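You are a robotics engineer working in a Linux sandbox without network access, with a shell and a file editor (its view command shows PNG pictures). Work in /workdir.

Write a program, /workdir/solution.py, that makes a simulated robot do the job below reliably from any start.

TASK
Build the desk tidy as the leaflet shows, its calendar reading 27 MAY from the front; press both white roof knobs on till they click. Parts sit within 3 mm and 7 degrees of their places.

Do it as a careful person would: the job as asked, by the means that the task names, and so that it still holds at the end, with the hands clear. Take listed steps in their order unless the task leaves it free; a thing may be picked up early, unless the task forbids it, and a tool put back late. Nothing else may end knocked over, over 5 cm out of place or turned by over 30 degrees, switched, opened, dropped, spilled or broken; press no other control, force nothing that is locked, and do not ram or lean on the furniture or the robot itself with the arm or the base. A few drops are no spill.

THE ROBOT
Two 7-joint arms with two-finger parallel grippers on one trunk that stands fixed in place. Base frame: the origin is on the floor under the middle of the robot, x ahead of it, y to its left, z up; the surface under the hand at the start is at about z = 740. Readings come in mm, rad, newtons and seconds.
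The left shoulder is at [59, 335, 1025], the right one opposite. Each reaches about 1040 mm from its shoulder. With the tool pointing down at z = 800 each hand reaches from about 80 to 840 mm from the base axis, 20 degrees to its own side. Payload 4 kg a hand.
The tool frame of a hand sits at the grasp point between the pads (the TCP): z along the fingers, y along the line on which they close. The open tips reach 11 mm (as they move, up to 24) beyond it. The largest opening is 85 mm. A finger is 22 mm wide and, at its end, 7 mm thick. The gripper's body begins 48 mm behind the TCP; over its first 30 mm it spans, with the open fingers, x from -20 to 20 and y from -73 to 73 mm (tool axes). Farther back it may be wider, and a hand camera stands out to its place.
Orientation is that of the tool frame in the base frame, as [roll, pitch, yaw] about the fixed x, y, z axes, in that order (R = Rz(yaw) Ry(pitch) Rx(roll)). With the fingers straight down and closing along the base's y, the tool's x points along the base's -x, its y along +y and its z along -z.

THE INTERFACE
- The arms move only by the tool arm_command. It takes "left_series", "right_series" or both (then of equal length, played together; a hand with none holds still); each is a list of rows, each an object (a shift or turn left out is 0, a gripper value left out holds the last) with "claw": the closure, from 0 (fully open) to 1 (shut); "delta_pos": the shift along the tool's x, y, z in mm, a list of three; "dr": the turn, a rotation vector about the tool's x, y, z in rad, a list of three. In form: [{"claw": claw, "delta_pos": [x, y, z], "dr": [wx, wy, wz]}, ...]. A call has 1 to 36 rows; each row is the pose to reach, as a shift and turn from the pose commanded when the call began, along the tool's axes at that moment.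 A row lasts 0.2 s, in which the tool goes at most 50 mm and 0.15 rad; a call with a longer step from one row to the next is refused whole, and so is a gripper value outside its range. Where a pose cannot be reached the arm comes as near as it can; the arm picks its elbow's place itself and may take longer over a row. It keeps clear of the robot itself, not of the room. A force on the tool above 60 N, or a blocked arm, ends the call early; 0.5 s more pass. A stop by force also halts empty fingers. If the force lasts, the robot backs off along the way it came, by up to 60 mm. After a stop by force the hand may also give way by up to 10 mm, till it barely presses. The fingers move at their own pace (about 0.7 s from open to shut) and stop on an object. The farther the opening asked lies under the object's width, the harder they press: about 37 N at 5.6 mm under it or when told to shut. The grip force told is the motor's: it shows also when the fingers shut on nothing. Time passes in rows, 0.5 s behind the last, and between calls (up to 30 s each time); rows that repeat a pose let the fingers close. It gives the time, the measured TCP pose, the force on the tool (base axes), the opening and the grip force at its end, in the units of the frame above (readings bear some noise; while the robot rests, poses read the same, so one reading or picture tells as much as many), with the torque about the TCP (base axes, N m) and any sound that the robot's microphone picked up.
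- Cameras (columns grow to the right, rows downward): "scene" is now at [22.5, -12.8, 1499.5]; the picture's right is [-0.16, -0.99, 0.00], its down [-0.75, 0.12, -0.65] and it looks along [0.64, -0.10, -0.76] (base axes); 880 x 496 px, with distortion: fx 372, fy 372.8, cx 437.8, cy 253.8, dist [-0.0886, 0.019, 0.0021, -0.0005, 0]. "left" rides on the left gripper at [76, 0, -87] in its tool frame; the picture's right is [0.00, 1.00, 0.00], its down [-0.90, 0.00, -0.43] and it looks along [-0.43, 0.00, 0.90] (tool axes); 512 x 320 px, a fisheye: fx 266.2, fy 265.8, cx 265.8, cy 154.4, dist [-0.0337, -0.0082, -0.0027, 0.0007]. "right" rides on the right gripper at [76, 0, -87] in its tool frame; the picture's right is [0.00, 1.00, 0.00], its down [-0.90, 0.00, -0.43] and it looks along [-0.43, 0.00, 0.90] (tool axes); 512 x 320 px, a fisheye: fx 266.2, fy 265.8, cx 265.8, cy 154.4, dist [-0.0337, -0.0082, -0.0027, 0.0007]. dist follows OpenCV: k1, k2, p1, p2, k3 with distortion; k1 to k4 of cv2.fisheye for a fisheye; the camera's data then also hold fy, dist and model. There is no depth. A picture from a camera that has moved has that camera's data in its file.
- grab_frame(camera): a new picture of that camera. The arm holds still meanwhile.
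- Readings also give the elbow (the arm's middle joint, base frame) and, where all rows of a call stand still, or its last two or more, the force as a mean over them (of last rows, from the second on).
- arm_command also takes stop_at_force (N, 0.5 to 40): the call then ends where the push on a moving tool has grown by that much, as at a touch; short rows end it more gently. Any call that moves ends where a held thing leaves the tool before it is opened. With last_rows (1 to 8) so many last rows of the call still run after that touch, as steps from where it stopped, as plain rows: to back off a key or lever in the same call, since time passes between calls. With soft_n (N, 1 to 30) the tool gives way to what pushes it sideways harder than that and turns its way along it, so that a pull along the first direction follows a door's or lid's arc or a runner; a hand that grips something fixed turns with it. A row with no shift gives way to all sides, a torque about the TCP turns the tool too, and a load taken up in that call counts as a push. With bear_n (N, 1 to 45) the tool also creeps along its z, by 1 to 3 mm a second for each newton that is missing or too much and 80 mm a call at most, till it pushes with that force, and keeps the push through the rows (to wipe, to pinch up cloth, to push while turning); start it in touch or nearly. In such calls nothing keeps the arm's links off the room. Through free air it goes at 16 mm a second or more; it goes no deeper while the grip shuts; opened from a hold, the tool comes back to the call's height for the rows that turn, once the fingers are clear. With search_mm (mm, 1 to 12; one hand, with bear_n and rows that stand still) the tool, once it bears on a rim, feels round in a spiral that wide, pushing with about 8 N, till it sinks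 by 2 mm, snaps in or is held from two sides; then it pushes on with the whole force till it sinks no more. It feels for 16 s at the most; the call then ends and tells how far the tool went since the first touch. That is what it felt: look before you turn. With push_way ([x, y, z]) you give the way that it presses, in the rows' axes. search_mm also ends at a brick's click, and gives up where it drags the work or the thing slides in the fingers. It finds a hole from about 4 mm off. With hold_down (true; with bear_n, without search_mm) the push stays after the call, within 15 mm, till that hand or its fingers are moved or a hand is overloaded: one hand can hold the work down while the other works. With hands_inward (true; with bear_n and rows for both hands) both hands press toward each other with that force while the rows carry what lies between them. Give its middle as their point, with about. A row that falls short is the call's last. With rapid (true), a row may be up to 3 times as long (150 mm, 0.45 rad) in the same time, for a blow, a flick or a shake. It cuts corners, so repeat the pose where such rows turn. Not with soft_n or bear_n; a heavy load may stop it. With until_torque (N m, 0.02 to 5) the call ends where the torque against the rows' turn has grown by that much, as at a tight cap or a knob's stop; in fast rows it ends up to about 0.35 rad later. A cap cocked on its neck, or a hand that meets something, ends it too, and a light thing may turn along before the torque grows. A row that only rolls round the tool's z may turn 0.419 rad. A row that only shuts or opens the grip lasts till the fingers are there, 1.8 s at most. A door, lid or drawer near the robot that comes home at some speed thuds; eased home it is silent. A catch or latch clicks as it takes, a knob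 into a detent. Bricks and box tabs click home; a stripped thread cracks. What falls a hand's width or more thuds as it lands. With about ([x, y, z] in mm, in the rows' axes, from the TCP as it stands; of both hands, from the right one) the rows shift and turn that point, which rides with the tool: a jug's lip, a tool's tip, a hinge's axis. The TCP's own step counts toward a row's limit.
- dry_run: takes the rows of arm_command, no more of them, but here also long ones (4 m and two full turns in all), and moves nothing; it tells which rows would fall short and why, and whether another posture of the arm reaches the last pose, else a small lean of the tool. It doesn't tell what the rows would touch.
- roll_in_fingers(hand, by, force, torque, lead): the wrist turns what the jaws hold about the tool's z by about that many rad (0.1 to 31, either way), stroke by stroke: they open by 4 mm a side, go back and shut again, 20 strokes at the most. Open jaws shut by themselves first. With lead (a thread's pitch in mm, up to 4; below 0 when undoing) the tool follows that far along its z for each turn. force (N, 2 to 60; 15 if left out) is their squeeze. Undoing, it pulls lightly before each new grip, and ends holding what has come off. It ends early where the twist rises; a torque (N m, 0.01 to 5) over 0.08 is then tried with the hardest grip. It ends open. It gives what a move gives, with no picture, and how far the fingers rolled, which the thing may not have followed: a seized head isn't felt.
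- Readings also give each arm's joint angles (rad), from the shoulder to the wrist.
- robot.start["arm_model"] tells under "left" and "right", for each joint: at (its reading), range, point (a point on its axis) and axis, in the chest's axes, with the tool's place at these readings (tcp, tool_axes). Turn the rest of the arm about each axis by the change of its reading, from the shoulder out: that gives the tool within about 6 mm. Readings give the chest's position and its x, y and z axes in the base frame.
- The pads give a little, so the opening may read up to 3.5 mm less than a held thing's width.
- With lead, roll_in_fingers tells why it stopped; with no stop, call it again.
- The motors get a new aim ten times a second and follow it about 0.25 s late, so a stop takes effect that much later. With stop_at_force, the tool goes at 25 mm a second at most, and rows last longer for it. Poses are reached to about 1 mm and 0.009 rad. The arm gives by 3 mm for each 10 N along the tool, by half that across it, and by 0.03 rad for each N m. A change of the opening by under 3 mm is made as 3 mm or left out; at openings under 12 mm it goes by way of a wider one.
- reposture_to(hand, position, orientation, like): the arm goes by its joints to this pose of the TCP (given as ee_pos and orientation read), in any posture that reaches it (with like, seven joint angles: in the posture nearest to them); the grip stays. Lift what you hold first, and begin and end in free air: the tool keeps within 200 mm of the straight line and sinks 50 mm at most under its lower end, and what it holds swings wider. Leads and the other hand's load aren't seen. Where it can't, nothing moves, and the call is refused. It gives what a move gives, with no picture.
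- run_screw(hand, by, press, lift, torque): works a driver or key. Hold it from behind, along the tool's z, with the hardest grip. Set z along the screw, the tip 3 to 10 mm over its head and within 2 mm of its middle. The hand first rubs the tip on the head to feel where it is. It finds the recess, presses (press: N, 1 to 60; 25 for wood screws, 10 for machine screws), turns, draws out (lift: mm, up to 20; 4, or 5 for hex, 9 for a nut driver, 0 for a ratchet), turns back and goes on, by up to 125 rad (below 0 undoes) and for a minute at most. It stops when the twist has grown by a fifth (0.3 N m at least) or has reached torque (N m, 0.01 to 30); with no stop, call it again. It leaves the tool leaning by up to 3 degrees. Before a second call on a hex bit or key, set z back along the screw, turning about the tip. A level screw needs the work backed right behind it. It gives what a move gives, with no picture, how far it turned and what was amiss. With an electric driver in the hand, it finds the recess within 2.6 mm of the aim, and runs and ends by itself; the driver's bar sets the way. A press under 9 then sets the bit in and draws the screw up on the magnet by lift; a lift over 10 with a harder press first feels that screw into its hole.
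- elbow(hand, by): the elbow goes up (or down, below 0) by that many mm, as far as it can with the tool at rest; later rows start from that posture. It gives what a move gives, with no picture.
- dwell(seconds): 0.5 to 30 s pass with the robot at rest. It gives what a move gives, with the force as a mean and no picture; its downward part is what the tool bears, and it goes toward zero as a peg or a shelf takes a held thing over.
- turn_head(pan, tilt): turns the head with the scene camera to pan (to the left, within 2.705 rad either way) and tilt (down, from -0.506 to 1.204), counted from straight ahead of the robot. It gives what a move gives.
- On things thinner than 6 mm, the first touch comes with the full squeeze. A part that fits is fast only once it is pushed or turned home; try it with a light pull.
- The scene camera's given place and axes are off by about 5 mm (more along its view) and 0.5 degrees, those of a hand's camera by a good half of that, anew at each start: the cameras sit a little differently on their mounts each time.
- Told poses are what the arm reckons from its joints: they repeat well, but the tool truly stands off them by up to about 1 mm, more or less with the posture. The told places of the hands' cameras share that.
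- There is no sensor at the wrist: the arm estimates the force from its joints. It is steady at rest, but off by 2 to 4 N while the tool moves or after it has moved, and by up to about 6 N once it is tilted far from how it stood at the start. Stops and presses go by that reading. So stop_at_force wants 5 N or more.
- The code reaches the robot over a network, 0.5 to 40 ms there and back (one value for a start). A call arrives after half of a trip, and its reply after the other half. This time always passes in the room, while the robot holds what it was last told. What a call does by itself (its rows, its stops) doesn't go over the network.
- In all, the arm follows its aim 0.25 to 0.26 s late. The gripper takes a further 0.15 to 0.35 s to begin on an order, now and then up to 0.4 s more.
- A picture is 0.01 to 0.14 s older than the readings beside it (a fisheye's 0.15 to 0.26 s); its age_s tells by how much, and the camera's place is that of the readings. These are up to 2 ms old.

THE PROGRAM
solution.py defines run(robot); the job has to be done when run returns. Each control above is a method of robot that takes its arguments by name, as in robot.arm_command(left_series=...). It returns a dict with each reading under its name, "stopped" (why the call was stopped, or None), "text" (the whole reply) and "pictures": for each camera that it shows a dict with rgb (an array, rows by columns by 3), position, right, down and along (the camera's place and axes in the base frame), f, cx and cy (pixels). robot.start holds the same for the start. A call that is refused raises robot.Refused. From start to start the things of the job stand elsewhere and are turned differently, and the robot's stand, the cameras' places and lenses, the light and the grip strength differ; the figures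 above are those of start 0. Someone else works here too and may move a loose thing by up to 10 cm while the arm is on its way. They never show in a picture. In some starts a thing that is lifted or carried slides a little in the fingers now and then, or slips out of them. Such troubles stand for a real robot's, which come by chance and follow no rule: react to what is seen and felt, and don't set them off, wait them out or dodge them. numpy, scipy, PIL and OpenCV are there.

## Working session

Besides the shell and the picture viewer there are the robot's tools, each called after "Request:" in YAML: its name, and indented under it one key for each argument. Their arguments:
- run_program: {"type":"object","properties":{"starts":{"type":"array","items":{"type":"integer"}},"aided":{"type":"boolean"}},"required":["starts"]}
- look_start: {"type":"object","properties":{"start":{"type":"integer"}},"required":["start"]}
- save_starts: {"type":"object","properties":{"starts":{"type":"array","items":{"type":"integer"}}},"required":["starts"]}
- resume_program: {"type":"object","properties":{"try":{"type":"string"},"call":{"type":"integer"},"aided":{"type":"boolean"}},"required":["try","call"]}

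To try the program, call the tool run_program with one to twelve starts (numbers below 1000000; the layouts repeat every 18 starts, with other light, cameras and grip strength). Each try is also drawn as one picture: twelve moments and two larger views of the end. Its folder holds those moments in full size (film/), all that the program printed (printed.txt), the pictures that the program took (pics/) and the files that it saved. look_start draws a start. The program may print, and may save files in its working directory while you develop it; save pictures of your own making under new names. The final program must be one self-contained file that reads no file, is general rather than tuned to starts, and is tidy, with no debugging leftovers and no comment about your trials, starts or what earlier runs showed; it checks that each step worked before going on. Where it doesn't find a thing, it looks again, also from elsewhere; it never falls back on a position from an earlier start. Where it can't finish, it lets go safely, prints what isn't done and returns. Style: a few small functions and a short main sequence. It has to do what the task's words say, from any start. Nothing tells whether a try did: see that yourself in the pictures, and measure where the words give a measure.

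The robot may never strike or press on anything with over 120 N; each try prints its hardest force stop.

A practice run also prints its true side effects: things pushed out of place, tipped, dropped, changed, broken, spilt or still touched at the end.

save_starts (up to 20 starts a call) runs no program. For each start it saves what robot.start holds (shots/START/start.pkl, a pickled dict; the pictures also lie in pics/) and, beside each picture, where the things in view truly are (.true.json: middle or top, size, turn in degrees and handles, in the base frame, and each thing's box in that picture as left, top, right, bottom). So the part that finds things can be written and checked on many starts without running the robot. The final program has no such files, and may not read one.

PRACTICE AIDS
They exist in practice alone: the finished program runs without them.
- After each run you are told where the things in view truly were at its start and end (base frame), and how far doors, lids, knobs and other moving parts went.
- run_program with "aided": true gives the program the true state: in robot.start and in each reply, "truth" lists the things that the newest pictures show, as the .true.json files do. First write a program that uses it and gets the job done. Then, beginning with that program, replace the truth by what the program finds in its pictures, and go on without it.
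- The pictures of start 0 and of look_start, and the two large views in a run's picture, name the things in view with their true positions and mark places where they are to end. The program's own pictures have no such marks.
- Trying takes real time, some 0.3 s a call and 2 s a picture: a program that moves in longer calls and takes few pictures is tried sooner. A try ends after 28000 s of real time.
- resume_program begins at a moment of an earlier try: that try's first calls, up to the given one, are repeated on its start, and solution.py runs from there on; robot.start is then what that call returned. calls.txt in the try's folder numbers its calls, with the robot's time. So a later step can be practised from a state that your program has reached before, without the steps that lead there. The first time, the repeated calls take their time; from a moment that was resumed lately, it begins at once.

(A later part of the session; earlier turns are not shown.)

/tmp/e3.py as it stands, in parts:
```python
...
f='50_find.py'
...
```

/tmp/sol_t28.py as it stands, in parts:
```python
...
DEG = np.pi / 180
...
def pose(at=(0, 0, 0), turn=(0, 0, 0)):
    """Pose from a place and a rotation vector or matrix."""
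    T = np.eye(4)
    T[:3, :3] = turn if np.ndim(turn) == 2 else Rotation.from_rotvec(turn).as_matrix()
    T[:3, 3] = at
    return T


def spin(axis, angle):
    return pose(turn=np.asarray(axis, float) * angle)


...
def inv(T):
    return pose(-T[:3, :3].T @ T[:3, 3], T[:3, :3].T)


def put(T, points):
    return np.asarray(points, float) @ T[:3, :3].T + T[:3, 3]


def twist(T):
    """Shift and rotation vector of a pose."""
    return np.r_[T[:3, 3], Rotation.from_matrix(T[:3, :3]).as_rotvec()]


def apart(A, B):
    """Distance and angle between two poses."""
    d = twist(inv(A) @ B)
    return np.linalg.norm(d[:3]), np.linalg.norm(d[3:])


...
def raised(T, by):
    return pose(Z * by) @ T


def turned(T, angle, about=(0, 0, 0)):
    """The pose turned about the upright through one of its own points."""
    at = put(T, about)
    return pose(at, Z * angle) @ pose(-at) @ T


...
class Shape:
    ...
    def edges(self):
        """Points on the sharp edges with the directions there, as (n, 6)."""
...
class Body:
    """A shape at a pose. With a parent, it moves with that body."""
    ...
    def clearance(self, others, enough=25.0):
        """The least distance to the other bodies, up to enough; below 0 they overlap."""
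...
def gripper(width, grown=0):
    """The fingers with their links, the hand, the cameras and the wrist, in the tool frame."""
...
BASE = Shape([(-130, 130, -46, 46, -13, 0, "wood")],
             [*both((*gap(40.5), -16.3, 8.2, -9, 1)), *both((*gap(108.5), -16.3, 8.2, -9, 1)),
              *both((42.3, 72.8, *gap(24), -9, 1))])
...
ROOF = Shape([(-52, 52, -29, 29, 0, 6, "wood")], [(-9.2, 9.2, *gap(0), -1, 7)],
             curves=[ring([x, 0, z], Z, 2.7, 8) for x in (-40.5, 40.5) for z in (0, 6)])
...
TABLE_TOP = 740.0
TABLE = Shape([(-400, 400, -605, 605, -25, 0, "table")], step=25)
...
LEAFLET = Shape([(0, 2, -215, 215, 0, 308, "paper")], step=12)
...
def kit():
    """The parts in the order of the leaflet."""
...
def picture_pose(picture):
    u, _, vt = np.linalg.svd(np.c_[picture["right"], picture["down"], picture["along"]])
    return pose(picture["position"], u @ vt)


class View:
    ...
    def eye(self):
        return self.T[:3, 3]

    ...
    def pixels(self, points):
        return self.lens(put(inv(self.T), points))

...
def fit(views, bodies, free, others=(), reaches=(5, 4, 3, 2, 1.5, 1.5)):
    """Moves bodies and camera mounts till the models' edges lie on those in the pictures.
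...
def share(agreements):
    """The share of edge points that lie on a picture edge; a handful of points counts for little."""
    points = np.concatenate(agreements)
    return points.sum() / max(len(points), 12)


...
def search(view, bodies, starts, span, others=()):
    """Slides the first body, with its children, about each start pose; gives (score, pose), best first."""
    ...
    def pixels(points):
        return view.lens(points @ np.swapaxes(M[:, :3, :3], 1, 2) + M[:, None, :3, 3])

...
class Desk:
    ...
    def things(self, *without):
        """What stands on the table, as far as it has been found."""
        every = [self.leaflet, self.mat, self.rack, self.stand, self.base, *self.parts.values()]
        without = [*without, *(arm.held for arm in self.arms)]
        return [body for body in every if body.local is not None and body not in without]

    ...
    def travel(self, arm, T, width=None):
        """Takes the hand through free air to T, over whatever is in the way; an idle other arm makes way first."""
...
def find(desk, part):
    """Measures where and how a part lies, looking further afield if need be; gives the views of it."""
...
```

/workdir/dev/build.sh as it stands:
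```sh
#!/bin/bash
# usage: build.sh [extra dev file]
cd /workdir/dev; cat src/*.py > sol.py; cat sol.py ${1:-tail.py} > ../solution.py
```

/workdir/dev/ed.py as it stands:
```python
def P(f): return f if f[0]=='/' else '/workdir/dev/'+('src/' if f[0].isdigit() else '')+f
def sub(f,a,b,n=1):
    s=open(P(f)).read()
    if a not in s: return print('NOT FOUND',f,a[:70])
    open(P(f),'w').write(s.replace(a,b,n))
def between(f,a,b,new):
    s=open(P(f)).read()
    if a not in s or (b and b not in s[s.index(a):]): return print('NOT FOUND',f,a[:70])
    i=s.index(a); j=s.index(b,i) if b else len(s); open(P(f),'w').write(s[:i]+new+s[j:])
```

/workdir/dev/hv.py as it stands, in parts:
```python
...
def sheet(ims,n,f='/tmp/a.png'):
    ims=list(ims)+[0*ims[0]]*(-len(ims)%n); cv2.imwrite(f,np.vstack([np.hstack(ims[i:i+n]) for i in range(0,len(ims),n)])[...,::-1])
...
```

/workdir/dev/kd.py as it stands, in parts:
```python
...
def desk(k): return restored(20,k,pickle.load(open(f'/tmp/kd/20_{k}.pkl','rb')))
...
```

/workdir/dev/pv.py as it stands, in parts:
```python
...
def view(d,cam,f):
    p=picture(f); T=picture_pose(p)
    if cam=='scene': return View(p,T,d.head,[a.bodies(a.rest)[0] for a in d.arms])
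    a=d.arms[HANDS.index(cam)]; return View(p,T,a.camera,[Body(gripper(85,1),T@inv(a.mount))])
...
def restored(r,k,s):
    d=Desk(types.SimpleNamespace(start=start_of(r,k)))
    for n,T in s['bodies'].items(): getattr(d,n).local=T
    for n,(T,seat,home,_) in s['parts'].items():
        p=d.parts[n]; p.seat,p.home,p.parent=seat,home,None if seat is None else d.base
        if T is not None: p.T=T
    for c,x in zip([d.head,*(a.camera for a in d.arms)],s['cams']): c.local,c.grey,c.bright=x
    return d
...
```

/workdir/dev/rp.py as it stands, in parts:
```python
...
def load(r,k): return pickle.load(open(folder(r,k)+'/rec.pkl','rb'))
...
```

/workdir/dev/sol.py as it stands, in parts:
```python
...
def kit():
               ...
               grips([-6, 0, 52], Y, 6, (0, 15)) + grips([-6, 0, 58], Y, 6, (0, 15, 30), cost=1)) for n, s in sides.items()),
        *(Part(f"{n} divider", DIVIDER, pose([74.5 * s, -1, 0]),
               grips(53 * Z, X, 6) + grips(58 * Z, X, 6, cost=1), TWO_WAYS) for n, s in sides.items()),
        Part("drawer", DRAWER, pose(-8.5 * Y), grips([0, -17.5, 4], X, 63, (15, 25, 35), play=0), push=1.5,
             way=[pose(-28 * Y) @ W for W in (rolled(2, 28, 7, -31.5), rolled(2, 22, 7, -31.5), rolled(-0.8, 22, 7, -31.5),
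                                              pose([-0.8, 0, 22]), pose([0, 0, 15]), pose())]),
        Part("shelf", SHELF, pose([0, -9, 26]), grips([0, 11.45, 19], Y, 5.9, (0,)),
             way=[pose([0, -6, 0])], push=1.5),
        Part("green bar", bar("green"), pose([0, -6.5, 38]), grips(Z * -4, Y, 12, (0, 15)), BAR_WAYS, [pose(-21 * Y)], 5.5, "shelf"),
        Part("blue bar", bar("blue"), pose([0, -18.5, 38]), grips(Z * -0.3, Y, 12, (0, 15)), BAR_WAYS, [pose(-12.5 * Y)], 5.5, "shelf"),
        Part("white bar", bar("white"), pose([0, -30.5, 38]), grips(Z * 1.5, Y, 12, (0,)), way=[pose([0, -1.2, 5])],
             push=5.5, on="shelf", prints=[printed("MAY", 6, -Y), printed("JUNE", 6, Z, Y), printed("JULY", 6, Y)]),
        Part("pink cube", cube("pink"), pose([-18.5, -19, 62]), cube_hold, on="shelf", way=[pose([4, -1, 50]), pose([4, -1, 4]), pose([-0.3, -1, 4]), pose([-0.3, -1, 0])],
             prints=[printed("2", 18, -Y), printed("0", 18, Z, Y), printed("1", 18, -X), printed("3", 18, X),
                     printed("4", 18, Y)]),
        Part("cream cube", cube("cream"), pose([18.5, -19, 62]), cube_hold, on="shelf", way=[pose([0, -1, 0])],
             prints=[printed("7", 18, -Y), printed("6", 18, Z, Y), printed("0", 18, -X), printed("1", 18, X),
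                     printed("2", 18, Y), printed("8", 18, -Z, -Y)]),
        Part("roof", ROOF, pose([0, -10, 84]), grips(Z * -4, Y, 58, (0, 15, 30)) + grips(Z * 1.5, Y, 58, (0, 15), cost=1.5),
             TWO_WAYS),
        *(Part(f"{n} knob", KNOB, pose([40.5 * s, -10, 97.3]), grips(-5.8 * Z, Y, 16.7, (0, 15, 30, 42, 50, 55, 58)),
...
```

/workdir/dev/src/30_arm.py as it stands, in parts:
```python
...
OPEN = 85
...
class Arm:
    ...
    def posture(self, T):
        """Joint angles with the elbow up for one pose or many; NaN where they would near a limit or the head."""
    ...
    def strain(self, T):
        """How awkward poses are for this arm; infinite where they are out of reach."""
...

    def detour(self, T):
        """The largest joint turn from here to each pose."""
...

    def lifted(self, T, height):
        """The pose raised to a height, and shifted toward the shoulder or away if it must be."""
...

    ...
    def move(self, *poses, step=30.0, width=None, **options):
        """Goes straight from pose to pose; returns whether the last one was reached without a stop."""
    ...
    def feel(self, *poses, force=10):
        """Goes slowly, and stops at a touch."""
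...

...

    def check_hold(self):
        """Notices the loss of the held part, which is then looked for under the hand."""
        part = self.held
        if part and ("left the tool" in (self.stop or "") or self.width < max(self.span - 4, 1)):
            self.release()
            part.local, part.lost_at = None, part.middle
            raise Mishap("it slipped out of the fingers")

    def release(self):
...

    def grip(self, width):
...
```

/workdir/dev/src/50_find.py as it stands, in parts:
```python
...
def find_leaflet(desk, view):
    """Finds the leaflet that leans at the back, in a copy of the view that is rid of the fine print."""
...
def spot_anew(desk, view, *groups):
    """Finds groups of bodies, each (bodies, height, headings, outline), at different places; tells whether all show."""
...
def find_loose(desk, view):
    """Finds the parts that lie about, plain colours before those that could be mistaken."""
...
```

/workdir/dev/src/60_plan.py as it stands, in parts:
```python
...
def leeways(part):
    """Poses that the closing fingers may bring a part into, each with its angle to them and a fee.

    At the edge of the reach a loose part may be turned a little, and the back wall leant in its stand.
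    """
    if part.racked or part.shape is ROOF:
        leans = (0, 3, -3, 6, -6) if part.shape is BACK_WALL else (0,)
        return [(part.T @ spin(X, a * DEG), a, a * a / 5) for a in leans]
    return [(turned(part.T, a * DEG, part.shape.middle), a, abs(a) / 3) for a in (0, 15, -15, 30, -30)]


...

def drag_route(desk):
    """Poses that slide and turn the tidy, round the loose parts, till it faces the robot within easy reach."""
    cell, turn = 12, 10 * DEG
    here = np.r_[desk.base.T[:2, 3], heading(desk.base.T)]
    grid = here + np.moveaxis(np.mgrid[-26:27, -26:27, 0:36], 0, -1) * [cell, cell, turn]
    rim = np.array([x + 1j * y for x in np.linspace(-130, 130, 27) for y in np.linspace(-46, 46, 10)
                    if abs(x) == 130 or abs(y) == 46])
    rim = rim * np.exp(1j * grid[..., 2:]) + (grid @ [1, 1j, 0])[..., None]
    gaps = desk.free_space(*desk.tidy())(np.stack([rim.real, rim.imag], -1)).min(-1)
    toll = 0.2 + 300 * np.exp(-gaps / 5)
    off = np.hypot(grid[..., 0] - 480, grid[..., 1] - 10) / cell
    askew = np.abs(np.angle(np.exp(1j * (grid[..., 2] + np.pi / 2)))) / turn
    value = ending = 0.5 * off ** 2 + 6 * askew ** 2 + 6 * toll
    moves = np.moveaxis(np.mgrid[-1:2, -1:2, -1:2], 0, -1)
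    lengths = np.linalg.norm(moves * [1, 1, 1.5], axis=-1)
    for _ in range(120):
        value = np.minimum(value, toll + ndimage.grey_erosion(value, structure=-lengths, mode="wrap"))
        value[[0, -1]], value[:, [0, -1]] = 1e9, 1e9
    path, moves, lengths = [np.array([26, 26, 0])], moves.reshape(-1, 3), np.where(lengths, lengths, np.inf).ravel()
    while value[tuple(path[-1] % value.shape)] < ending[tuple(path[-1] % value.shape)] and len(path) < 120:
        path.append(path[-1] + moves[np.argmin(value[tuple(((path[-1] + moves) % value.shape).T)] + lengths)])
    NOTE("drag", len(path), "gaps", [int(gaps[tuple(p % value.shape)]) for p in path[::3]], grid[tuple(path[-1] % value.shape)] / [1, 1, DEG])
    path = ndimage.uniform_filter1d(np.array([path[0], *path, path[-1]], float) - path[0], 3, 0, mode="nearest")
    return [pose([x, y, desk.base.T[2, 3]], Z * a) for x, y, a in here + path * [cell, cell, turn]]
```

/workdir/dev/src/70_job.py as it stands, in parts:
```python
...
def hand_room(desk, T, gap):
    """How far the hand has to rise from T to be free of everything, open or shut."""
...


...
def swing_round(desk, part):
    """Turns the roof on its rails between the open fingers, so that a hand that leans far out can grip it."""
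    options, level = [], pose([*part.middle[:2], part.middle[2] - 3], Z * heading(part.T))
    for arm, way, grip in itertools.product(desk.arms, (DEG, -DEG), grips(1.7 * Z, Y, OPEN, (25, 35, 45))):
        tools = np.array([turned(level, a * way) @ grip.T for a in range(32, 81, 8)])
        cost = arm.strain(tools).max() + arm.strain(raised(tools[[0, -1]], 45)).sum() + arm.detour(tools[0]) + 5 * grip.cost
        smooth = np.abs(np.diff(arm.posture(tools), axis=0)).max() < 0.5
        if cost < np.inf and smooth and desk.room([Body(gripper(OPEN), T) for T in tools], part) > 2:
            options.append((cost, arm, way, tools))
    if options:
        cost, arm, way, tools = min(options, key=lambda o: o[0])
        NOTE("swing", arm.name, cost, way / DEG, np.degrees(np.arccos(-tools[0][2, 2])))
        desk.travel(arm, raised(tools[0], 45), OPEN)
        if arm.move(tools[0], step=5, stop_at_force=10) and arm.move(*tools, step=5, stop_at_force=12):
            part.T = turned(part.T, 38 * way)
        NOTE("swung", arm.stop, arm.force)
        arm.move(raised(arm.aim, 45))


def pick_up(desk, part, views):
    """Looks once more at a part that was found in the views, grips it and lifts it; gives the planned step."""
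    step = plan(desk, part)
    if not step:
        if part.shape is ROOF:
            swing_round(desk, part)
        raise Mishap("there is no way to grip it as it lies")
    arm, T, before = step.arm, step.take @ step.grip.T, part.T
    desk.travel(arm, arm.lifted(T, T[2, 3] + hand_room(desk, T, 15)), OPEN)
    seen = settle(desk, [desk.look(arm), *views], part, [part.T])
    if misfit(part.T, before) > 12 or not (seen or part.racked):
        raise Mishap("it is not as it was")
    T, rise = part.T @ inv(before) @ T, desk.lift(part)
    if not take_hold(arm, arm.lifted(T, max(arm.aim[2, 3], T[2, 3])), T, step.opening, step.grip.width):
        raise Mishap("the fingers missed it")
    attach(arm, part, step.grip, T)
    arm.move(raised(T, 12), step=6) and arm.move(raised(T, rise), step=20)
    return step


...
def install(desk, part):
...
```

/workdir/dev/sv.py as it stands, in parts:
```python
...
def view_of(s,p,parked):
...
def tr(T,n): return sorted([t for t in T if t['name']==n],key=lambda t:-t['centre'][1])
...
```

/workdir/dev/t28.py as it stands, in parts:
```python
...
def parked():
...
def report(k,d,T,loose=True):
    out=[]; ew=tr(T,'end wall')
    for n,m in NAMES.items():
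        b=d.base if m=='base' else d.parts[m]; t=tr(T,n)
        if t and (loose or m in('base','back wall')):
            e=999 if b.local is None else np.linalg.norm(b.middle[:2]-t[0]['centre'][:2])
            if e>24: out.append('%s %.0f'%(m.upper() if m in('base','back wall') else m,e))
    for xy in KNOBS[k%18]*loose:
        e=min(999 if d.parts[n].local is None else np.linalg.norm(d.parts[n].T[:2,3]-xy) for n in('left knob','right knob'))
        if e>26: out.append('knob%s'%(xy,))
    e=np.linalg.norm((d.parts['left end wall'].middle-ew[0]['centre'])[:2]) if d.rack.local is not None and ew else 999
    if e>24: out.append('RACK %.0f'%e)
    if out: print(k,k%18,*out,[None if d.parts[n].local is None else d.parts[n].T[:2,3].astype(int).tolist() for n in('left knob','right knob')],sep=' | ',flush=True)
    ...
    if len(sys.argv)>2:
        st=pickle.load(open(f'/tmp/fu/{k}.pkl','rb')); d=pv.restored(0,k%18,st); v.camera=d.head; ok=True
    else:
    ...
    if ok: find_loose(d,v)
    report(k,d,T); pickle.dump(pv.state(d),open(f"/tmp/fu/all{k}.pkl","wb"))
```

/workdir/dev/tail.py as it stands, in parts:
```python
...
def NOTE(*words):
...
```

```bash
cd /workdir/dev; python3 - <<'E'
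from ed import *
sub('60_plan.py','''def drag_route(desk):''','''def sweep_cost(desk, arm, tools, width, *without):
    """How awkward it is to come down to some tool poses, pass through them and rise; infinite if it cannot be done."""
    cost = arm.strain(tools).max() + arm.strain(raised(tools[[0, -1]], 45)).sum() + arm.detour(tools[0])
    smooth = cost < np.inf and np.abs(np.diff(arm.posture(tools), axis=0)).max() < 0.5
    return cost if smooth and desk.room([Body(gripper(width), T) for T in tools], *without, enough=3) > 2 else np.inf


def slides(desk, part):
    """Shifts that give a part room or bring it nearer, best first. What it rests on is not in their way."""
    def gap(shift, bodies):
        return Body(part.shape, pose(shift) @ part.T).clearance(bodies, 35)

    around = [*desk.things(part), desk.walls]
    fences = [body for body in around if gap(-4 * Z, [body]) > min(gap(4 * Z, [body]) - 3, 0)]
    least, found = min(gap(2 * Z, fences) - 1, 3), []
    for angle, length in itertools.product(range(0, 360, 20), (30, 60, 90)):
        shift = put(spin(Z, angle * DEG), length * X)
        end = part.middle + shift
        if ((np.abs(put(inv(desk.table.T), end)) < TABLE.hi - 50)[:2].all()
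                and all(gap(2 * Z + k * shift, fences) > least for k in np.linspace(0, 1, length // 7))):
            room = gap(2 * Z + shift, [body for body in around if body is not desk.mat])
            found.append((np.hypot(end[0] - 480, abs(end[1]) - 230) / 3 - room, shift))
    return [shift for _, shift in sorted(found, key=lambda f: f[0])]


def touches(desk, part):
    """Ways to bear on a part from above with a corner of the shut fingers, each (arm, tool pose), handiest first."""
    random, faces, tips = np.random.default_rng(part.tried["touch"]), part.shape.faces[0], gripper(0).hull
    points = put(part.T, random.choice(faces[faces[:, 3:] @ part.T[2, :3] > 0.55, :3], 3000))
    tools = np.tile(np.eye(4), (3000, 1, 1))
    tools[:, :3, :3] = Rotation.from_euler("ZYZ", random.uniform([0, 122, 0], [360, 180, 360], (3000, 3)), True).as_matrix()
    tools[:, :3, 3] = points - np.einsum("nij,nj->ni", tools[:, :3, :3], tips[(tools[:, 2, :3] @ tips.T).argmin(1)])
    off_middle = np.linalg.norm((points - part.middle)[:, :2], axis=1) / part.shape.size.max()
    costs = np.array([arm.strain(tools) + arm.strain(raised(tools, 45)) + 0.3 * arm.detour(tools) + 20 * off_middle
                      + 3 * tools[:, 2, 2] for arm in desk.arms])
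    for i, k in zip(*np.unravel_index(np.argsort(costs, None)[:np.isfinite(costs).sum()], costs.shape)):
        hands = [Body(gripper(0), raised(tools[k], rise)) for rise in (3, 20, 45)]
        if part.clearance(hands, 3) > 1 and desk.room(hands, part, enough=4) > 3:
            yield desk.arms[i], tools[k]


def drag_route(desk):''')
between('70_job.py','''        tools = np.array([turned(level, a * way)''','''        NOTE("swing"''','''        tools = np.array([turned(level, a * way) @ grip.T for a in range(32, 81, 8)])
        options.append((sweep_cost(desk, arm, tools, OPEN, part) + 5 * grip.cost, arm, way, tools))
    cost, arm, way, tools = min(options, key=lambda o: o[0])
    if cost < np.inf:
''')
sub('70_job.py','''        NOTE("swung", arm.stop, arm.force)
        arm.move(raised(arm.aim, 45))
''','''        NOTE("swung", arm.stop, arm.force)
        arm.move(raised(arm.aim, 45))
    return cost < np.inf


def draw_out(desk, part):
    """Slides a part along under a finger tip, to where it has more room and is nearer."""
    part.tried["touch"] += 1
    for shift, (arm, T) in itertools.product(slides(desk, part)[:20], itertools.islice(touches(desk, part), 20)):
        if sweep_cost(desk, arm, np.array([pose(k * shift) @ T for k in np.linspace(0, 1, 7)]), 0, part) < np.inf:
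            NOTE("draw", part.name, arm.name, shift, np.degrees(np.arccos(-T[2, 2])))
            desk.travel(arm, arm.lifted(T, T[2, 3] + hand_room(desk, T, 10)), 0)
            if arm.move(raised(T, 8), step=5, stop_at_force=10) and not arm.feel(raised(T, -8), force=7):
                arm.drag(shift)
                part.T = pose((arm.T - T)[:3, 3] * [1, 1, 0]) @ part.T
            NOTE("drawn", (arm.T - T)[:3, 3], arm.force, arm.stop)
            return arm.move(raised(arm.aim, hand_room(desk, arm.aim, 10)), step=10)
''')
sub('70_job.py','''        if part.shape is ROOF:
            swing_round(desk, part)
''','''        if not (part.shape is ROOF and swing_round(desk, part)):
            draw_out(desk, part)
''')
sub('30_arm.py','''    def check_hold(self):''','''    def drag(self, shift):
        """Goes sideways while it bears down lightly."""
        self.move(self.aim, self.aim, pose(shift) @ self.aim, step=4, bear_n=10, push_way=(-self.aim[2, :3]).tolist())
        self.aim = self.T

    def check_hold(self):''')
E
cat > x3.py <<'E'


def build(desk):
    P = desk.parts
    for name in ["shelf", "green bar", "pink cube", "drawer", "left knob"]:
        part = P[name]
        NOTE("=====", name)
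        try:
            find(desk, part)
            before = part.T
            draw_out(desk, part)
            find(desk, part)
            NOTE("MOVED", (part.middle - put(before, part.shape.middle)), apart(before, part.T)[1] / DEG)
        except Mishap as why:
            NOTE("MISHAP", why)
    part = P["back wall"]
    NOTE("===== wall")
    step = pick_up(desk, part, find(desk, part))
    arm = step.arm
    arm.move(pose([-10, 0, 0]) @ arm.aim)
    arm.release()
    part.local, part.lost_at = None, part.middle
    arm.grip(60)
    arm.move(raised(arm.aim, 40))
    find(desk, part)
    before = part.T
    NOTE("lies", part.middle, part.T[2, :3])
    draw_out(desk, part)
    find(desk, part)
    NOTE("MOVED", (part.middle - put(before, part.shape.middle)), apart(before, part.T)[1] / DEG)
    install(desk, part)
E
cat tail.py x3.py > /tmp/tl.py; sleep 420; cat /tmp/o0 /tmp/o1 | sort -t'|' -k2,2n | cut -c1-150; ls /tmp/fu/all* | wc -l
```

```text
27 | 9 | knob(333, -173) | [[449, -263], [954, -197]]
33 | 15 | white bar 29 | [[502, -390], [687, -409]]
34 | 16 | knob(690, -422) | [[595, -202], [665, -401]]
50
```

```bash
cd /workdir/dev; sleep 30; ./build.sh /tmp/tl.py; cat > t29.py <<'E'
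from t28 import *
from hv import crop,sheet
ims=[]
for k,s,p,T in parked():
    st=pickle.load(open(f'/tmp/fu/{k}.pkl','rb'))['bodies']; L=st['leaflet']; M=inv(st['table'])@L
    print((k%18,k,*M[:2,3].round().astype(int).tolist(),round(np.degrees(np.arctan2(-M[0,1],M[1,1])))),end=' ')
    if k not in (22,27,34,12): continue
    d,v=view_of(s,p,True); d=pv.restored(0,k%18,pickle.load(open(f'/tmp/fu/{k}.pkl','rb'))); v.camera=d.head
    a=cv2.resize(np.clip(v.rgb,0,255).astype(np.uint8)[30:370,300:700],None,fx=2,fy=2,interpolation=cv2.INTER_CUBIC)
    for u in (v.pixels(put(d.leaflet.T,LEAFLET.edges[:,:3]))-[300,30])*2: cv2.circle(a,(int(u[0]),int(u[1])),1,(255,0,0),-1)
    ims.append(a)
sheet(ims,2)
E
rm -f /tmp/a.png; python3 t29.py
```

```text
(0, 0, 180, 18, 1) (1, 1, 171, 103, -1) (2, 2, 174, -22, -1) (3, 3, 176, 96, -4) (4, 4, 188, 0, -2) (5, 5, 169, 75, 2) (6, 6, 191, 4, -2) (7, 7, 174, 1, -1) (8, 8, 156, 124, 0) (9, 9, 177, 89, 2) (10, 10, 199, 4, 0) (11, 11, 193, -1, 0) (12, 12, 179, 82, -6) (17, 17, 178, 40, -1) (0, 18, 179, 18, 1) (1, 19, 165, 107, -2) (2, 20, 181, -15, 0) (3, 21, 168, 97, -4) (4, 22, 156, -4, 1) (5, 23, 169, 75, 3) (6, 24, 193, 5, -2) (7, 25, 177, 1, -1) (8, 26, 157, 124, 0) (9, 27, 177, 89, 2) (10, 28, 186, -5, 0) (11, 29, 196, -4, 0) (12, 30, 185, 79, -5) (13, 31, 191, -8, -2) (14, 32, 187, -2, 0) (15, 33, 167, -16, 1) (16, 34, 161, 9, -2) (17, 35, 177, 40, -1) (0, 36, 179, 16, 2) (1, 37, 166, 107, -2) (2, 38, 182, -14, 0) (3, 39, 164, 102, -3) (4, 40, 191, 0, -1) (5, 41, 166, 76, 2) (6, 42, 195, 5, -1) (7, 43, 178, 2, -1) (8, 44, 154, 130, 0) (9, 45, 189, 15, 2) (10, 46, 185, -7, 0) (11, 47, 193, 0, 0) (12, 48, 183, 81, -6) (13, 49, 192, -10, -1) (16, 52, 188, 4, -1) (0, 54, 180, 18, 1) (2, 56, 181, -15, 0) (10, 64, 193, -5, 0) (12, 66, 181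, 83, -6) (13, 67, 192, -6, -2) 
```

View /tmp/a.png

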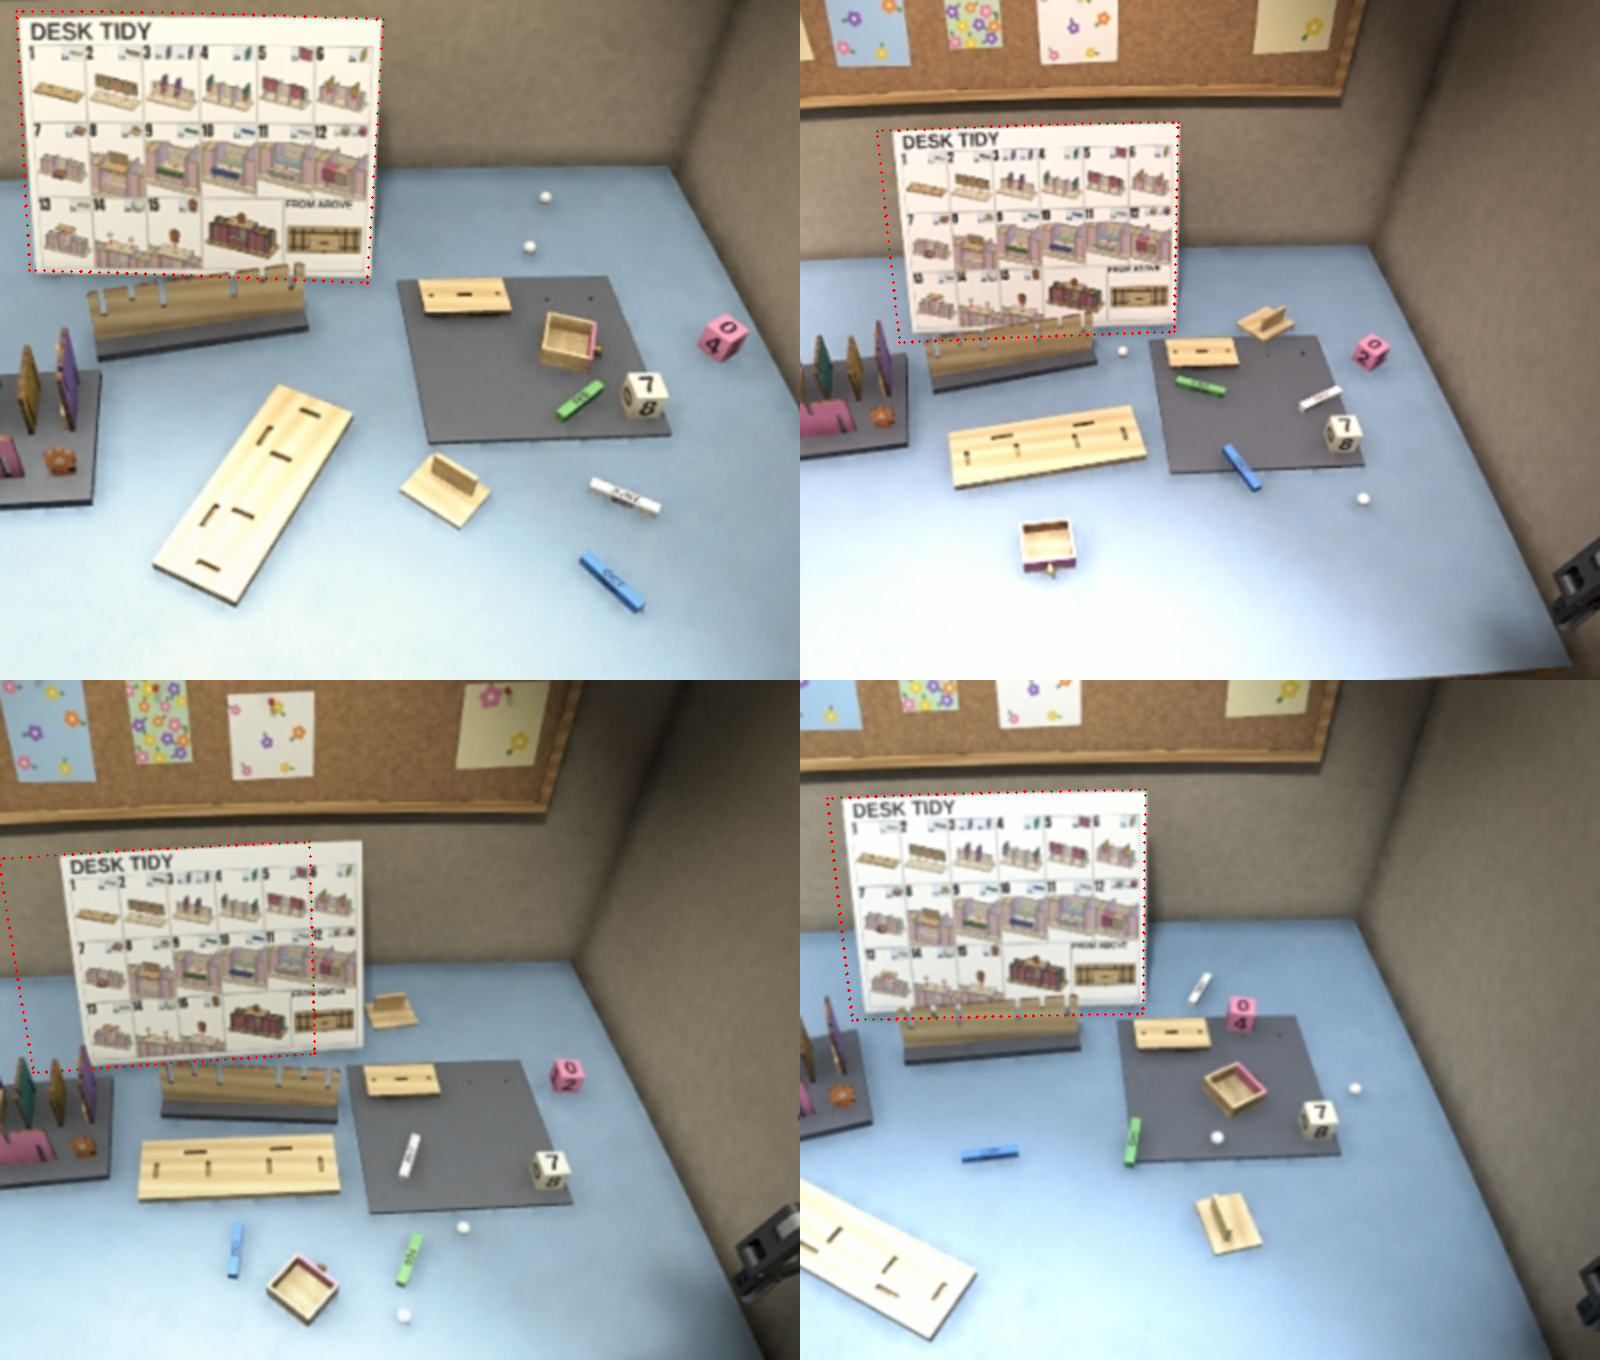

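```bash
cd /workdir/dev; cat > t33.py <<'E'
from t28 import *
for k,s,p,T in parked():
    st=pickle.load(open(f'/tmp/fu/all{k}.pkl','rb')); H=st['cams'][0][0]; P=picture_pose(p); tw=twist(H)
    pts=np.array([tr(T,n)[0]['centre'] for n in NAMES if tr(T,n)]); est=np.array([put(st['bodies']['base'] if m=='base' else st['parts'][m][0],BASE.middle if m=='base' else {q.name:q for q in kit()}[m].shape.middle) for n,m in NAMES.items() if tr(T,n)])
    # where the estimate would be without the mount fit
    eye=(P@H)[:3,3]; ray=(est-eye)@(P@H)[:3,:3]@P[:3,:3].T; raw=P[:3,3]+ray*((est[:,2]-P[2,3])/ray[:,2])[:,None]
    f=lambda e:(np.linalg.norm((e-pts)[:,:2],axis=1).mean().round(),np.linalg.norm((e-pts-(e-pts)[0])[:,:2],axis=1).max().round())
    print(k,k%18,(P[:3,:3]@tw[:3]).round(),(tw[3:]/DEG).round(1),'fit %d/%d raw %d/%d'%(*f(est),*f(raw)),st['bodies']['table'][:2,3].round())
E
python3 t33.py | sort -k2,2n
```

```text
0 0 [ 1. -0. -5.] [ 0.4 -0.2  0.1] fit 4/11 raw 6/12 [685. -36.]
18 0 [-2. -0.  5.] [-0.   0.1  0.2] fit 12/14 raw 13/14 [691. -31.]
36 0 [-0.  0.  0.] [0.3 0.2 0. ] fit 8/12 raw 4/10 [688. -36.]
54 0 [-0. -0.  0.] [ 0.2 -0.1 -0.1] fit 4/11 raw 6/8 [683. -38.]
1 1 [-2. -0.  7.] [ 0.3 -0.3  0.3] fit 8/5 raw 4/2 [580. -28.]
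19 1 [-0. -0.  1.] [-0.1 -0.  -0.1] fit 7/7 raw 8/7 [584. -40.]
37 1 [-1.  0.  2.] [0.2 0.  0. ] fit 6/7 raw 3/4 [585. -35.]
2 2 [-2.  0.  7.] [-0.3  0.2  0.1] fit 5/3 raw 8/2 [678. -29.]
20 2 [-2. -0.  4.] [ 0.1 -0.  -0. ] fit 5/6 raw 2/3 [688. -36.]
38 2 [-3.  0.  8.] [0.2 0.1 0. ] fit 8/6 raw 4/3 [690. -36.]
56 2 [-2. -0.  6.] [ 0.3 -0.1  0.2] fit 8/5 raw 4/3 [690. -32.]
21 3 [-5.  0. 15.] [-0.2  0.1 -0.1] fit 7/4 raw 7/5 [638.  65.]
3 3 [-2. -1.  7.] [ 0.  -0.6  0.5] fit 6/4 raw 8/3 [632.  69.]
39 3 [-2.  0.  7.] [ 0.1  0.3 -0.2] fit 4/3 raw 6/5 [637.  60.]
22 4 [-1.  0.  3.] [ 0.2  0.1 -0.2] fit 7/5 raw 7/11 [692.  16.]
4 4 [-0. -0. -0.] [ 0.5 -0.   0.1] fit 6/7 raw 9/3 [686.  13.]
40 4 [-2.  0.  8.] [-0.5 -0.1 -0. ] fit 6/9 raw 14/10 [687.  14.]
23 5 [-2.  0.  6.] [-0.   0.4 -0.1] fit 11/8 raw 5/2 [630. -95.]
41 5 [-1. -0.  4.] [-0.  -0.4  0.2] fit 4/6 raw 9/8 [635. -86.]
5 5 [-1.  0.  4.] [-0.3  0.5 -0.4] fit 18/8 raw 11/4 [ 632. -102.]
24 6 [-1.  0.  4.] [-0.3  0.1 -0.2] fit 2/4 raw 5/4 [726.  15.]
42 6 [-1. -0.  3.] [-0.2 -0.   0. ] fit 10/5 raw 9/5 [717.   8.]
6 6 [-1.  0.  3.] [ 0.2  0.1 -0.1] fit 3/3 raw 8/8 [729.  19.]
25 7 [-2.  0.  7.] [ 0.2  0.1 -0. ] fit 4/7 raw 10/5 [577.  71.]
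43 7 [-1.  0.  5.] [-0.4  0.3 -0. ] fit 7/8 raw 3/9 [570.  62.]
7 7 [-1.  0.  3.] [ 0.1  0.3 -0.1] fit 9/8 raw 7/5 [588.  67.]
26 8 [-2.  0.  7.] [-0.1  0.2 -0.1] fit 2/6 raw 4/4 [632.  66.]
44 8 [-2.  0.  4.] [ 0.3  0.2 -0. ] fit 12/6 raw 12/6 [642.  66.]
8 8 [-3.  1.  8.] [-0.6  0.4 -0.3] fit 6/6 raw 17/6 [636.  69.]
27 9 [-1.  0.  4.] [ 0.2  0.2 -0.1] fit 7/2 raw 7/4 [583.  19.]
45 9 [-2.  0.  7.] [-0.6 -0.   0.1] fit 4/4 raw 11/7 [579.  12.]
9 9 [-2.  0.  6.] [ 0.1 -0.   0.2] fit 4/7 raw 7/8 [573.  14.]
10 10 [-2.  0.  6.] [-0.5  0.5 -0.1] fit 6/10 raw 15/8 [578. -37.]
28 10 [-3.  1.  9.] [-0.   0.4 -0.1] fit 10/6 raw 5/6 [576. -45.]
46 10 [-3.  1.  9.] [-0.1  0.1 -0.4] fit 7/5 raw 4/11 [581. -39.]
64 10 [-1.  0.  2.] [ 0.  -0.1  0.2] fit 2/5 raw 3/5 [581. -34.]
11 11 [ 1.  0. -4.] [ 0.2  0.2 -0.1] fit 3/9 raw 4/8 [630. -36.]
29 11 [-3. -0. 11.] [-0.2 -0.3  0.2] fit 8/6 raw 10/4 [622. -41.]
47 11 [-1. -0.  4.] [ 0.  -0.2  0.1] fit 6/9 raw 4/8 [637. -35.]
12 12 [-4.  0. 10.] [-0.1  0.1 -0.1] fit 4/3 raw 9/6 [726. -29.]
30 12 [-4.  0. 12.] [-0.7 -0.1  0. ] fit 4/5 raw 14/4 [730. -33.]
48 12 [-3.  0. 10.] [-0.5 -0.1  0.1] fit 3/5 raw 10/6 [726. -32.]
66 12 [-2.  0.  6.] [-0.5  0.1 -0. ] fit 3/6 raw 7/7 [724. -37.]
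31 13 [-1. -0.  2.] [ 0.2 -0.4  0.4] fit 7/3 raw 7/5 [691.  66.]
49 13 [-1.  0.  4.] [ 0. -0.  0.] fit 5/3 raw 3/2 [688.  66.]
67 13 [-2.  0.  4.] [ 0.1  0.4 -0.1] fit 9/5 raw 14/2 [687.  72.]
32 14 [-2. -0.  7.] [-0.5 -0.1  0.2] fit 6/4 raw 14/6 [583.  10.]
33 15 [ 1.  0. -4.] [ 0.6  0.5 -0.4] fit 18/14 raw 4/9 [692. -58.]
34 16 [ 1. -1. -3.] [ 0.3 -0.5  0.5] fit 11/17 raw 12/15 [683.  70.]
52 16 [-2.  0.  6.] [ 0.1  0.3 -0.4] fit 4/6 raw 7/5 [686.  64.]
17 17 [-3.  0.  9.] [ 0.2  0.3 -0.2] fit 7/6 raw 10/8 [688.  15.]
35 17 [-4.  0. 12.] [-0.4  0.1  0.1] fit 5/8 raw 8/7 [686.  15.]
```

```bash
cd /workdir/dev; python3 - <<'E'
from ed import *
between('50_find.py','''        T = search(plain, [leaflet], starts, 40, others)[0][1]''','def spot_anew(','''        leaflet.T = search(plain, [leaflet], starts, 40, others)[0][1]
        edges = fit([plain], [leaflet], {leaflet: [8, 8, 0.1, 0.003, 0.01, 0.05]}, others, (6, 4, 2, 1.5))
        results.append((share(edges), leaflet.T))
    T = max(results, key=lambda r: r[0])[1]
    ray = T[:3, 3] - view.eye
    leaflet.T = pose(ray * (TABLE_TOP - T[2, 3]) / ray[2]) @ T


''')
E
./build.sh /tmp/tl.py; cat > t34.py <<'E'
from t28 import *
out=[]
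for k,s,p,T in parked():
    d,v=view_of(s,p,True); d=pv.restored(0,k%18,pickle.load(open(f'/tmp/fu/{k}.pkl','rb'))); v.camera=d.head
    if k%2!=int(sys.argv[1]): continue
    find_leaflet(d,v); M=inv(d.table.T)@d.leaflet.T
    st=pickle.load(open(f'/tmp/fu/all{k}.pkl','rb')); st['bodies']['leaflet']=d.leaflet.T; pickle.dump(st,open(f'/tmp/fu/all{k}.pkl','wb'))
    out.append((k%18,k,*M[:2,3].round().astype(int).tolist(),round(np.degrees(np.arctan2(-M[0,1],M[1,1])))))
    if k in (22,27): find_loose(d,v); report(k,d,T)
print(*sorted(out))
E
python3 t34.py 0 > /tmp/o0 & python3 t34.py 1; wait; cat /tmp/o0
```

```text
(1, 1, 176, 101, -1) (1, 19, 170, 103, 0) (1, 37, 169, 104, -1) (3, 3, 178, 94, -4) (3, 21, 169, 96, -4) (3, 39, 172, 98, -2) (5, 5, 176, 80, 1) (5, 23, 177, 80, 1) (5, 41, 171, 77, 0) (7, 7, 183, -4, 0) (7, 25, 185, -3, -1) (7, 43, 187, -1, -1) (9, 9, 190, 13, 2) (9, 27, 189, 12, 2) (9, 45, 189, 15, 2) (11, 11, 193, 0, 0) (11, 29, 196, -1, 0) (11, 47, 193, 0, 0) (13, 31, 191, -10, -1) (13, 49, 191, -12, -1) (13, 67, 191, -9, -1) (15, 33, 177, -9, -2) (17, 17, 182, 37, 0) (17, 35, 182, 37, 0)
22 | 4 | knob(804, -108) | [[522, -406], [385, 604]]
(0, 0, 184, 19, 1) (0, 18, 184, 19, 1) (0, 36, 183, 19, 1) (0, 54, 182, 21, -1) (2, 2, 186, -18, -2) (2, 20, 186, -14, 0) (2, 38, 184, -15, 1) (2, 56, 186, -13, -1) (4, 4, 191, -5, 0) (4, 22, 176, -12, -1) (4, 40, 194, -1, 0) (6, 6, 196, -2, 0) (6, 24, 199, 0, 0) (6, 42, 195, 3, -2) (8, 8, 159, 122, 0) (8, 26, 159, 122, 0) (8, 44, 154, 127, -1) (10, 10, 199, 4, 0) (10, 28, 194, 0, 0) (10, 46, 194, -1, 0) (10, 64, 192, -3, 0) (12, 12, 179, 80, -8) (12, 30, 189, 76, -3) (12, 48, 187, 77, -3) (12, 66, 185, 77, -3) (14, 32, 192, -1, 2) (16, 34, 164, 9, -12) (16, 52, 193, 1, 0)
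```

Request:
run_program:
  starts: [67,5]
  aided: true

```text
start 67: the program ran to its end; ended at 435 s after 202 calls; force stops 0; side effects: none; picture: runs/025_start67/film.png
truly, at the start (base frame, mm): desk tidy base middle [629.0, 85.0, 746.0], turned 93.0 degrees; tidy back wall middle [763.0, 77.0, 783.0], turned -89.0 degrees; tall inner wall middle [698.0, 402.0, 798.0], turned -104.0 degrees; tall inner wall middle [668.0, 279.0, 798.0], turned -104.0 degrees; end wall middle [720.0, 490.0, 783.0], turned -104.0 degrees; end wall middle [688.0, 362.0, 783.0], turned -104.0 degrees; front panel middle [623.0, 482.0, 779.0], turned 76.0 degrees; front panel middle [599.0, 385.0, 779.0], turned -104.0 degrees; pen divider middle [678.0, 319.0, 779.0], turned -104.0 degrees; pen divider middle [709.0, 447.0, 779.0], turned -104.0 degrees; little drawer middle [717.0, -461.0, 752.0], turned 2.0 degrees; calendar shelf middle [490.0, -256.0, 757.0], turned -7.0 degrees; green month bar middle [461.0, 53.0, 746.0], turned -68.0 degrees; blue month bar middle [395.0, -107.0, 746.0], turned -179.0 degrees; white month bar middle [822.0, -270.0, 752.0], turned -124.0 degrees; pink date cube middle [511.0, -463.0, 758.0], turned -171.0 degrees
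truly, at the end (base frame, mm): desk tidy base middle [629.0, 85.0, 746.0], turned 93.0 degrees; tidy back wall middle [753.0, 78.0, 791.0], turned -89.0 degrees; tall inner wall middle [698.0, 402.0, 798.0], turned -104.0 degrees; tall inner wall middle [668.0, 279.0, 798.0], turned -104.0 degrees; end wall middle [688.0, 362.0, 783.0], turned -104.0 degrees; front panel middle [623.0, 482.0, 779.0], turned 76.0 degrees; front panel middle [599.0, 385.0, 779.0], turned -104.0 degrees; pen divider middle [678.0, 319.0, 779.0], turned -104.0 degrees; little drawer middle [632.0, -430.0, 752.0], turned 2.0 degrees; calendar shelf middle [512.0, -206.0, 757.0], turned -8.0 degrees; green month bar middle [445.0, 55.0, 746.0], turned -70.0 degrees; blue month bar middle [395.0, -107.0, 746.0], turned -179.0 degrees; white month bar middle [822.0, -270.0, 752.0], turned -124.0 degrees; pink date cube middle [507.0, -441.0, 758.0], turned -163.0 degrees; cream date cube middle [619.0, -321.0, 764.0], turned -91.0 degrees; tidy roof middle [797.0, -156.0, 756.0], turned -91.0 degrees
e(faces[faces[:, 3:] @ part.T[2, :3] > 0.55, :3], 3000))
                         ~~~~~~~~~~~~~^^^^^^^^^^^^^^^^^^^^^^^^^^^^^^^^^^^^^^^^^^^^^^^^^^^^^^
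  File "numpy/random/_generator.pyx", line 869, in numpy.random._generator.Generator.choice
ValueError: a cannot be empty unless no samples are taken

start 5: the program ran to its end; ended at 340 s after 172 calls; force stops 0; side effects: none; picture: runs/025_start5/film.png
truly, at the start (base frame, mm): desk tidy base middle [540.0, -95.0, 746.0], turned -130.0 degrees; tidy back wall middle [740.0, -86.0, 783.0], turned -88.0 degrees; tall inner wall middle [695.0, 256.0, 798.0], turned -81.0 degrees; tall inner wall middle [715.0, 131.0, 798.0], turned -81.0 degrees; end wall middle [680.0, 345.0, 783.0], turned -81.0 degrees; end wall middle [701.0, 215.0, 783.0], turned -81.0 degrees; front panel middle [594.0, 300.0, 779.0], turned 99.0 degrees; front panel middle [610.0, 201.0, 779.0], turned -81.0 degrees; pen divider middle [709.0, 171.0, 779.0], turned -81.0 degrees; pen divider middle [687.0, 302.0, 779.0], turned -81.0 degrees; little drawer middle [544.0, -582.0, 752.0], turned -173.0 degrees; calendar shelf middle [667.0, -615.0, 757.0], turned 6.0 degrees; green month bar middle [341.0, -507.0, 746.0], turned -85.0 degrees; blue month bar middle [872.0, -293.0, 746.0], turned 180.0 degrees; white month bar middle [870.0, -524.0, 746.0], turned -17.0 degrees; pink date cube middle [409.0, -395.0, 758.0], turned -95.0 degrees
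truly, at the end (base frame, mm): desk tidy base middle [540.0, -95.0, 746.0], turned -130.0 degrees; tidy back wall middle [730.0, -85.0, 791.0], turned -87.0 degrees; tall inner wall middle [695.0, 256.0, 798.0], turned -81.0 degrees; tall inner wall middle [715.0, 131.0, 798.0], turned -81.0 degrees; end wall middle [680.0, 345.0, 783.0], turned -81.0 degrees; end wall middle [701.0, 215.0, 783.0], turned -81.0 degrees; front panel middle [594.0, 300.0, 779.0], turned 99.0 degrees; front panel middle [610.0, 201.0, 779.0], turned -81.0 degrees; pen divider middle [709.0, 171.0, 779.0], turned -81.0 degrees; pen divider middle [687.0, 302.0, 779.0], turned -81.0 degrees; green month bar middle [332.0, -438.0, 746.0], turned -86.0 degrees; blue month bar middle [872.0, -293.0, 746.0], turned 180.0 degrees; white month bar middle [870.0, -524.0, 746.0], turned -17.0 degrees; pink date cube middle [455.0, -318.0, 758.0], turned -93.0 degrees; cream date cube middle [530.0, -442.0, 764.0], turned -100.0 degrees; tidy roof middle [732.0, -307.0, 756.0], turned -100.0 degrees
e(faces[faces[:, 3:] @ part.T[2, :3] > 0.55, :3], 3000))
                         ~~~~~~~~~~~~~^^^^^^^^^^^^^^^^^^^^^^^^^^^^^^^^^^^^^^^^^^^^^^^^^^^^^^
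  File "numpy/random/_generator.pyx", line 869, in numpy.random._generator.Generator.choice
ValueError: a cannot be empty unless no samples are taken
```

```bash
cd /workdir/runs; for k in 67 5; do grep -E "=====|draw|MOVED|MISHAP|lies|REFUSED|STOP" 025_start$k/log.txt | cut -c1-150; done
```

```text
35@106 ===== shelf
41@113 draw shelf right [-15.    25.98   0.  ] 7.01
45@122 drawn [ 0.42  0.35 -6.64] [-0.2  1.1  4.3] None
62@154 MOVED [22.09 50.12 -0.25] 0.28
62@154 ===== green bar
68@162 draw green bar right [15.63 88.63  0.  ] 2.33
73@174 drawn [ 17.75  86.18 -12.42] [-0.3 -5.9 10.1] None
75@175 REFUSED reposture_to it found no way there; nothing moved
92@209 MOVED [-15.68   2.33   1.01] 90.58
92@209 ===== pink cube
102@231 draw pink cube right [-15.63  88.63   0.  ] 16.96
107@251 drawn [-13.69  85.65 -34.84] [ 1.7 -1.8  8.2] None
124@285 MOVED [-2.81 22.72  1.71] 90.15
124@285 ===== drawer
130@296 settle drawer 0.94 0.93 0.69 [ 717.26 -460.57  752.03] [-0. -0.  1.]
130@296 draw drawer right [-84.57  30.78   0.  ] 27.53
135@312 drawn [-81.54  30.39  -1.04] [ 2.7 -0.4  9.7] None
143@322 settle drawer 0.92 0.91 0.81 [ 632.53 -429.84  752.12] [-0.  0.  1.]
143@322 MOVED [-84.73  30.74   0.08] 0.04
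143@322 ===== left knob
149@330 draw left knob right [-84.57 -30.78   0.  ] 8.09
154@344 drawn [-78.62 -28.89 -12.58] [6.7 2.9 9.7] None
171@374 MOVED [-23.48  -7.98   0.04] 65.04
171@374 ===== wall
202@435 lies [752.16  78.94 791.38] [ 0. -0.  1.]
    draw_out(desk, part)
  File "solution.py", line 1866, in draw_out
35@105 ===== shelf
41@114 draw shelf right [30.   51.96  0.  ] 2.28
46@132 drawn [30.8  47.2  -0.62] [-3.2 -2.4 10.5] None
54@140 MOVED [31.51 52.78 -0.04] 2.40
54@140 ===== green bar
60@147 draw green bar right [-15.63  88.63   0.  ] 15.47
65@159 drawn [-14.46  87.24  -0.81] [-1.7 -4.6 11.2] None
73@166 MOVED [-9.28 69.24  0.  ] 1.05
73@166 ===== pink cube
79@170 draw pink cube right [45.   77.94  0.  ] 9.98
84@183 drawn [46.67 76.84 -0.63] [-2.3 -2.  10.3] None
92@190 MOVED [46.   77.25 -0.02] 1.64
92@190 ===== drawer
98@196 settle drawer 0.90 0.88 0.84 [ 544.26 -582.47  752.1 ] [0. 0. 1.]
98@196 draw drawer right [-84.57  30.78   0.  ] 13.41
103@212 drawn [-80.38  30.29  -0.91] [ 2.6  0.3 10.1] None
111@220 settle drawer 0.90 0.86 0.77 [ 461.13 -550.74  752.13] [0. 0. 1.]
111@220 MOVED [-83.14  31.73   0.03] 1.97
111@220 ===== left knob
117@227 draw left knob right [-15.63  88.63   0.  ] 7.95
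122@240 drawn [-13.21  84.15 -12.44] [ 1.3 -5.6  8. ] None
130@247 MOVED [-13.86  62.47   1.8 ] 0.00
130@247 ===== wall
172@340 lies [729.76 -85.24 791.56] [ 0.   -0.01  1.  ]
    draw_out(desk, part)
  File "solution.py", line 1866, in draw_out
```

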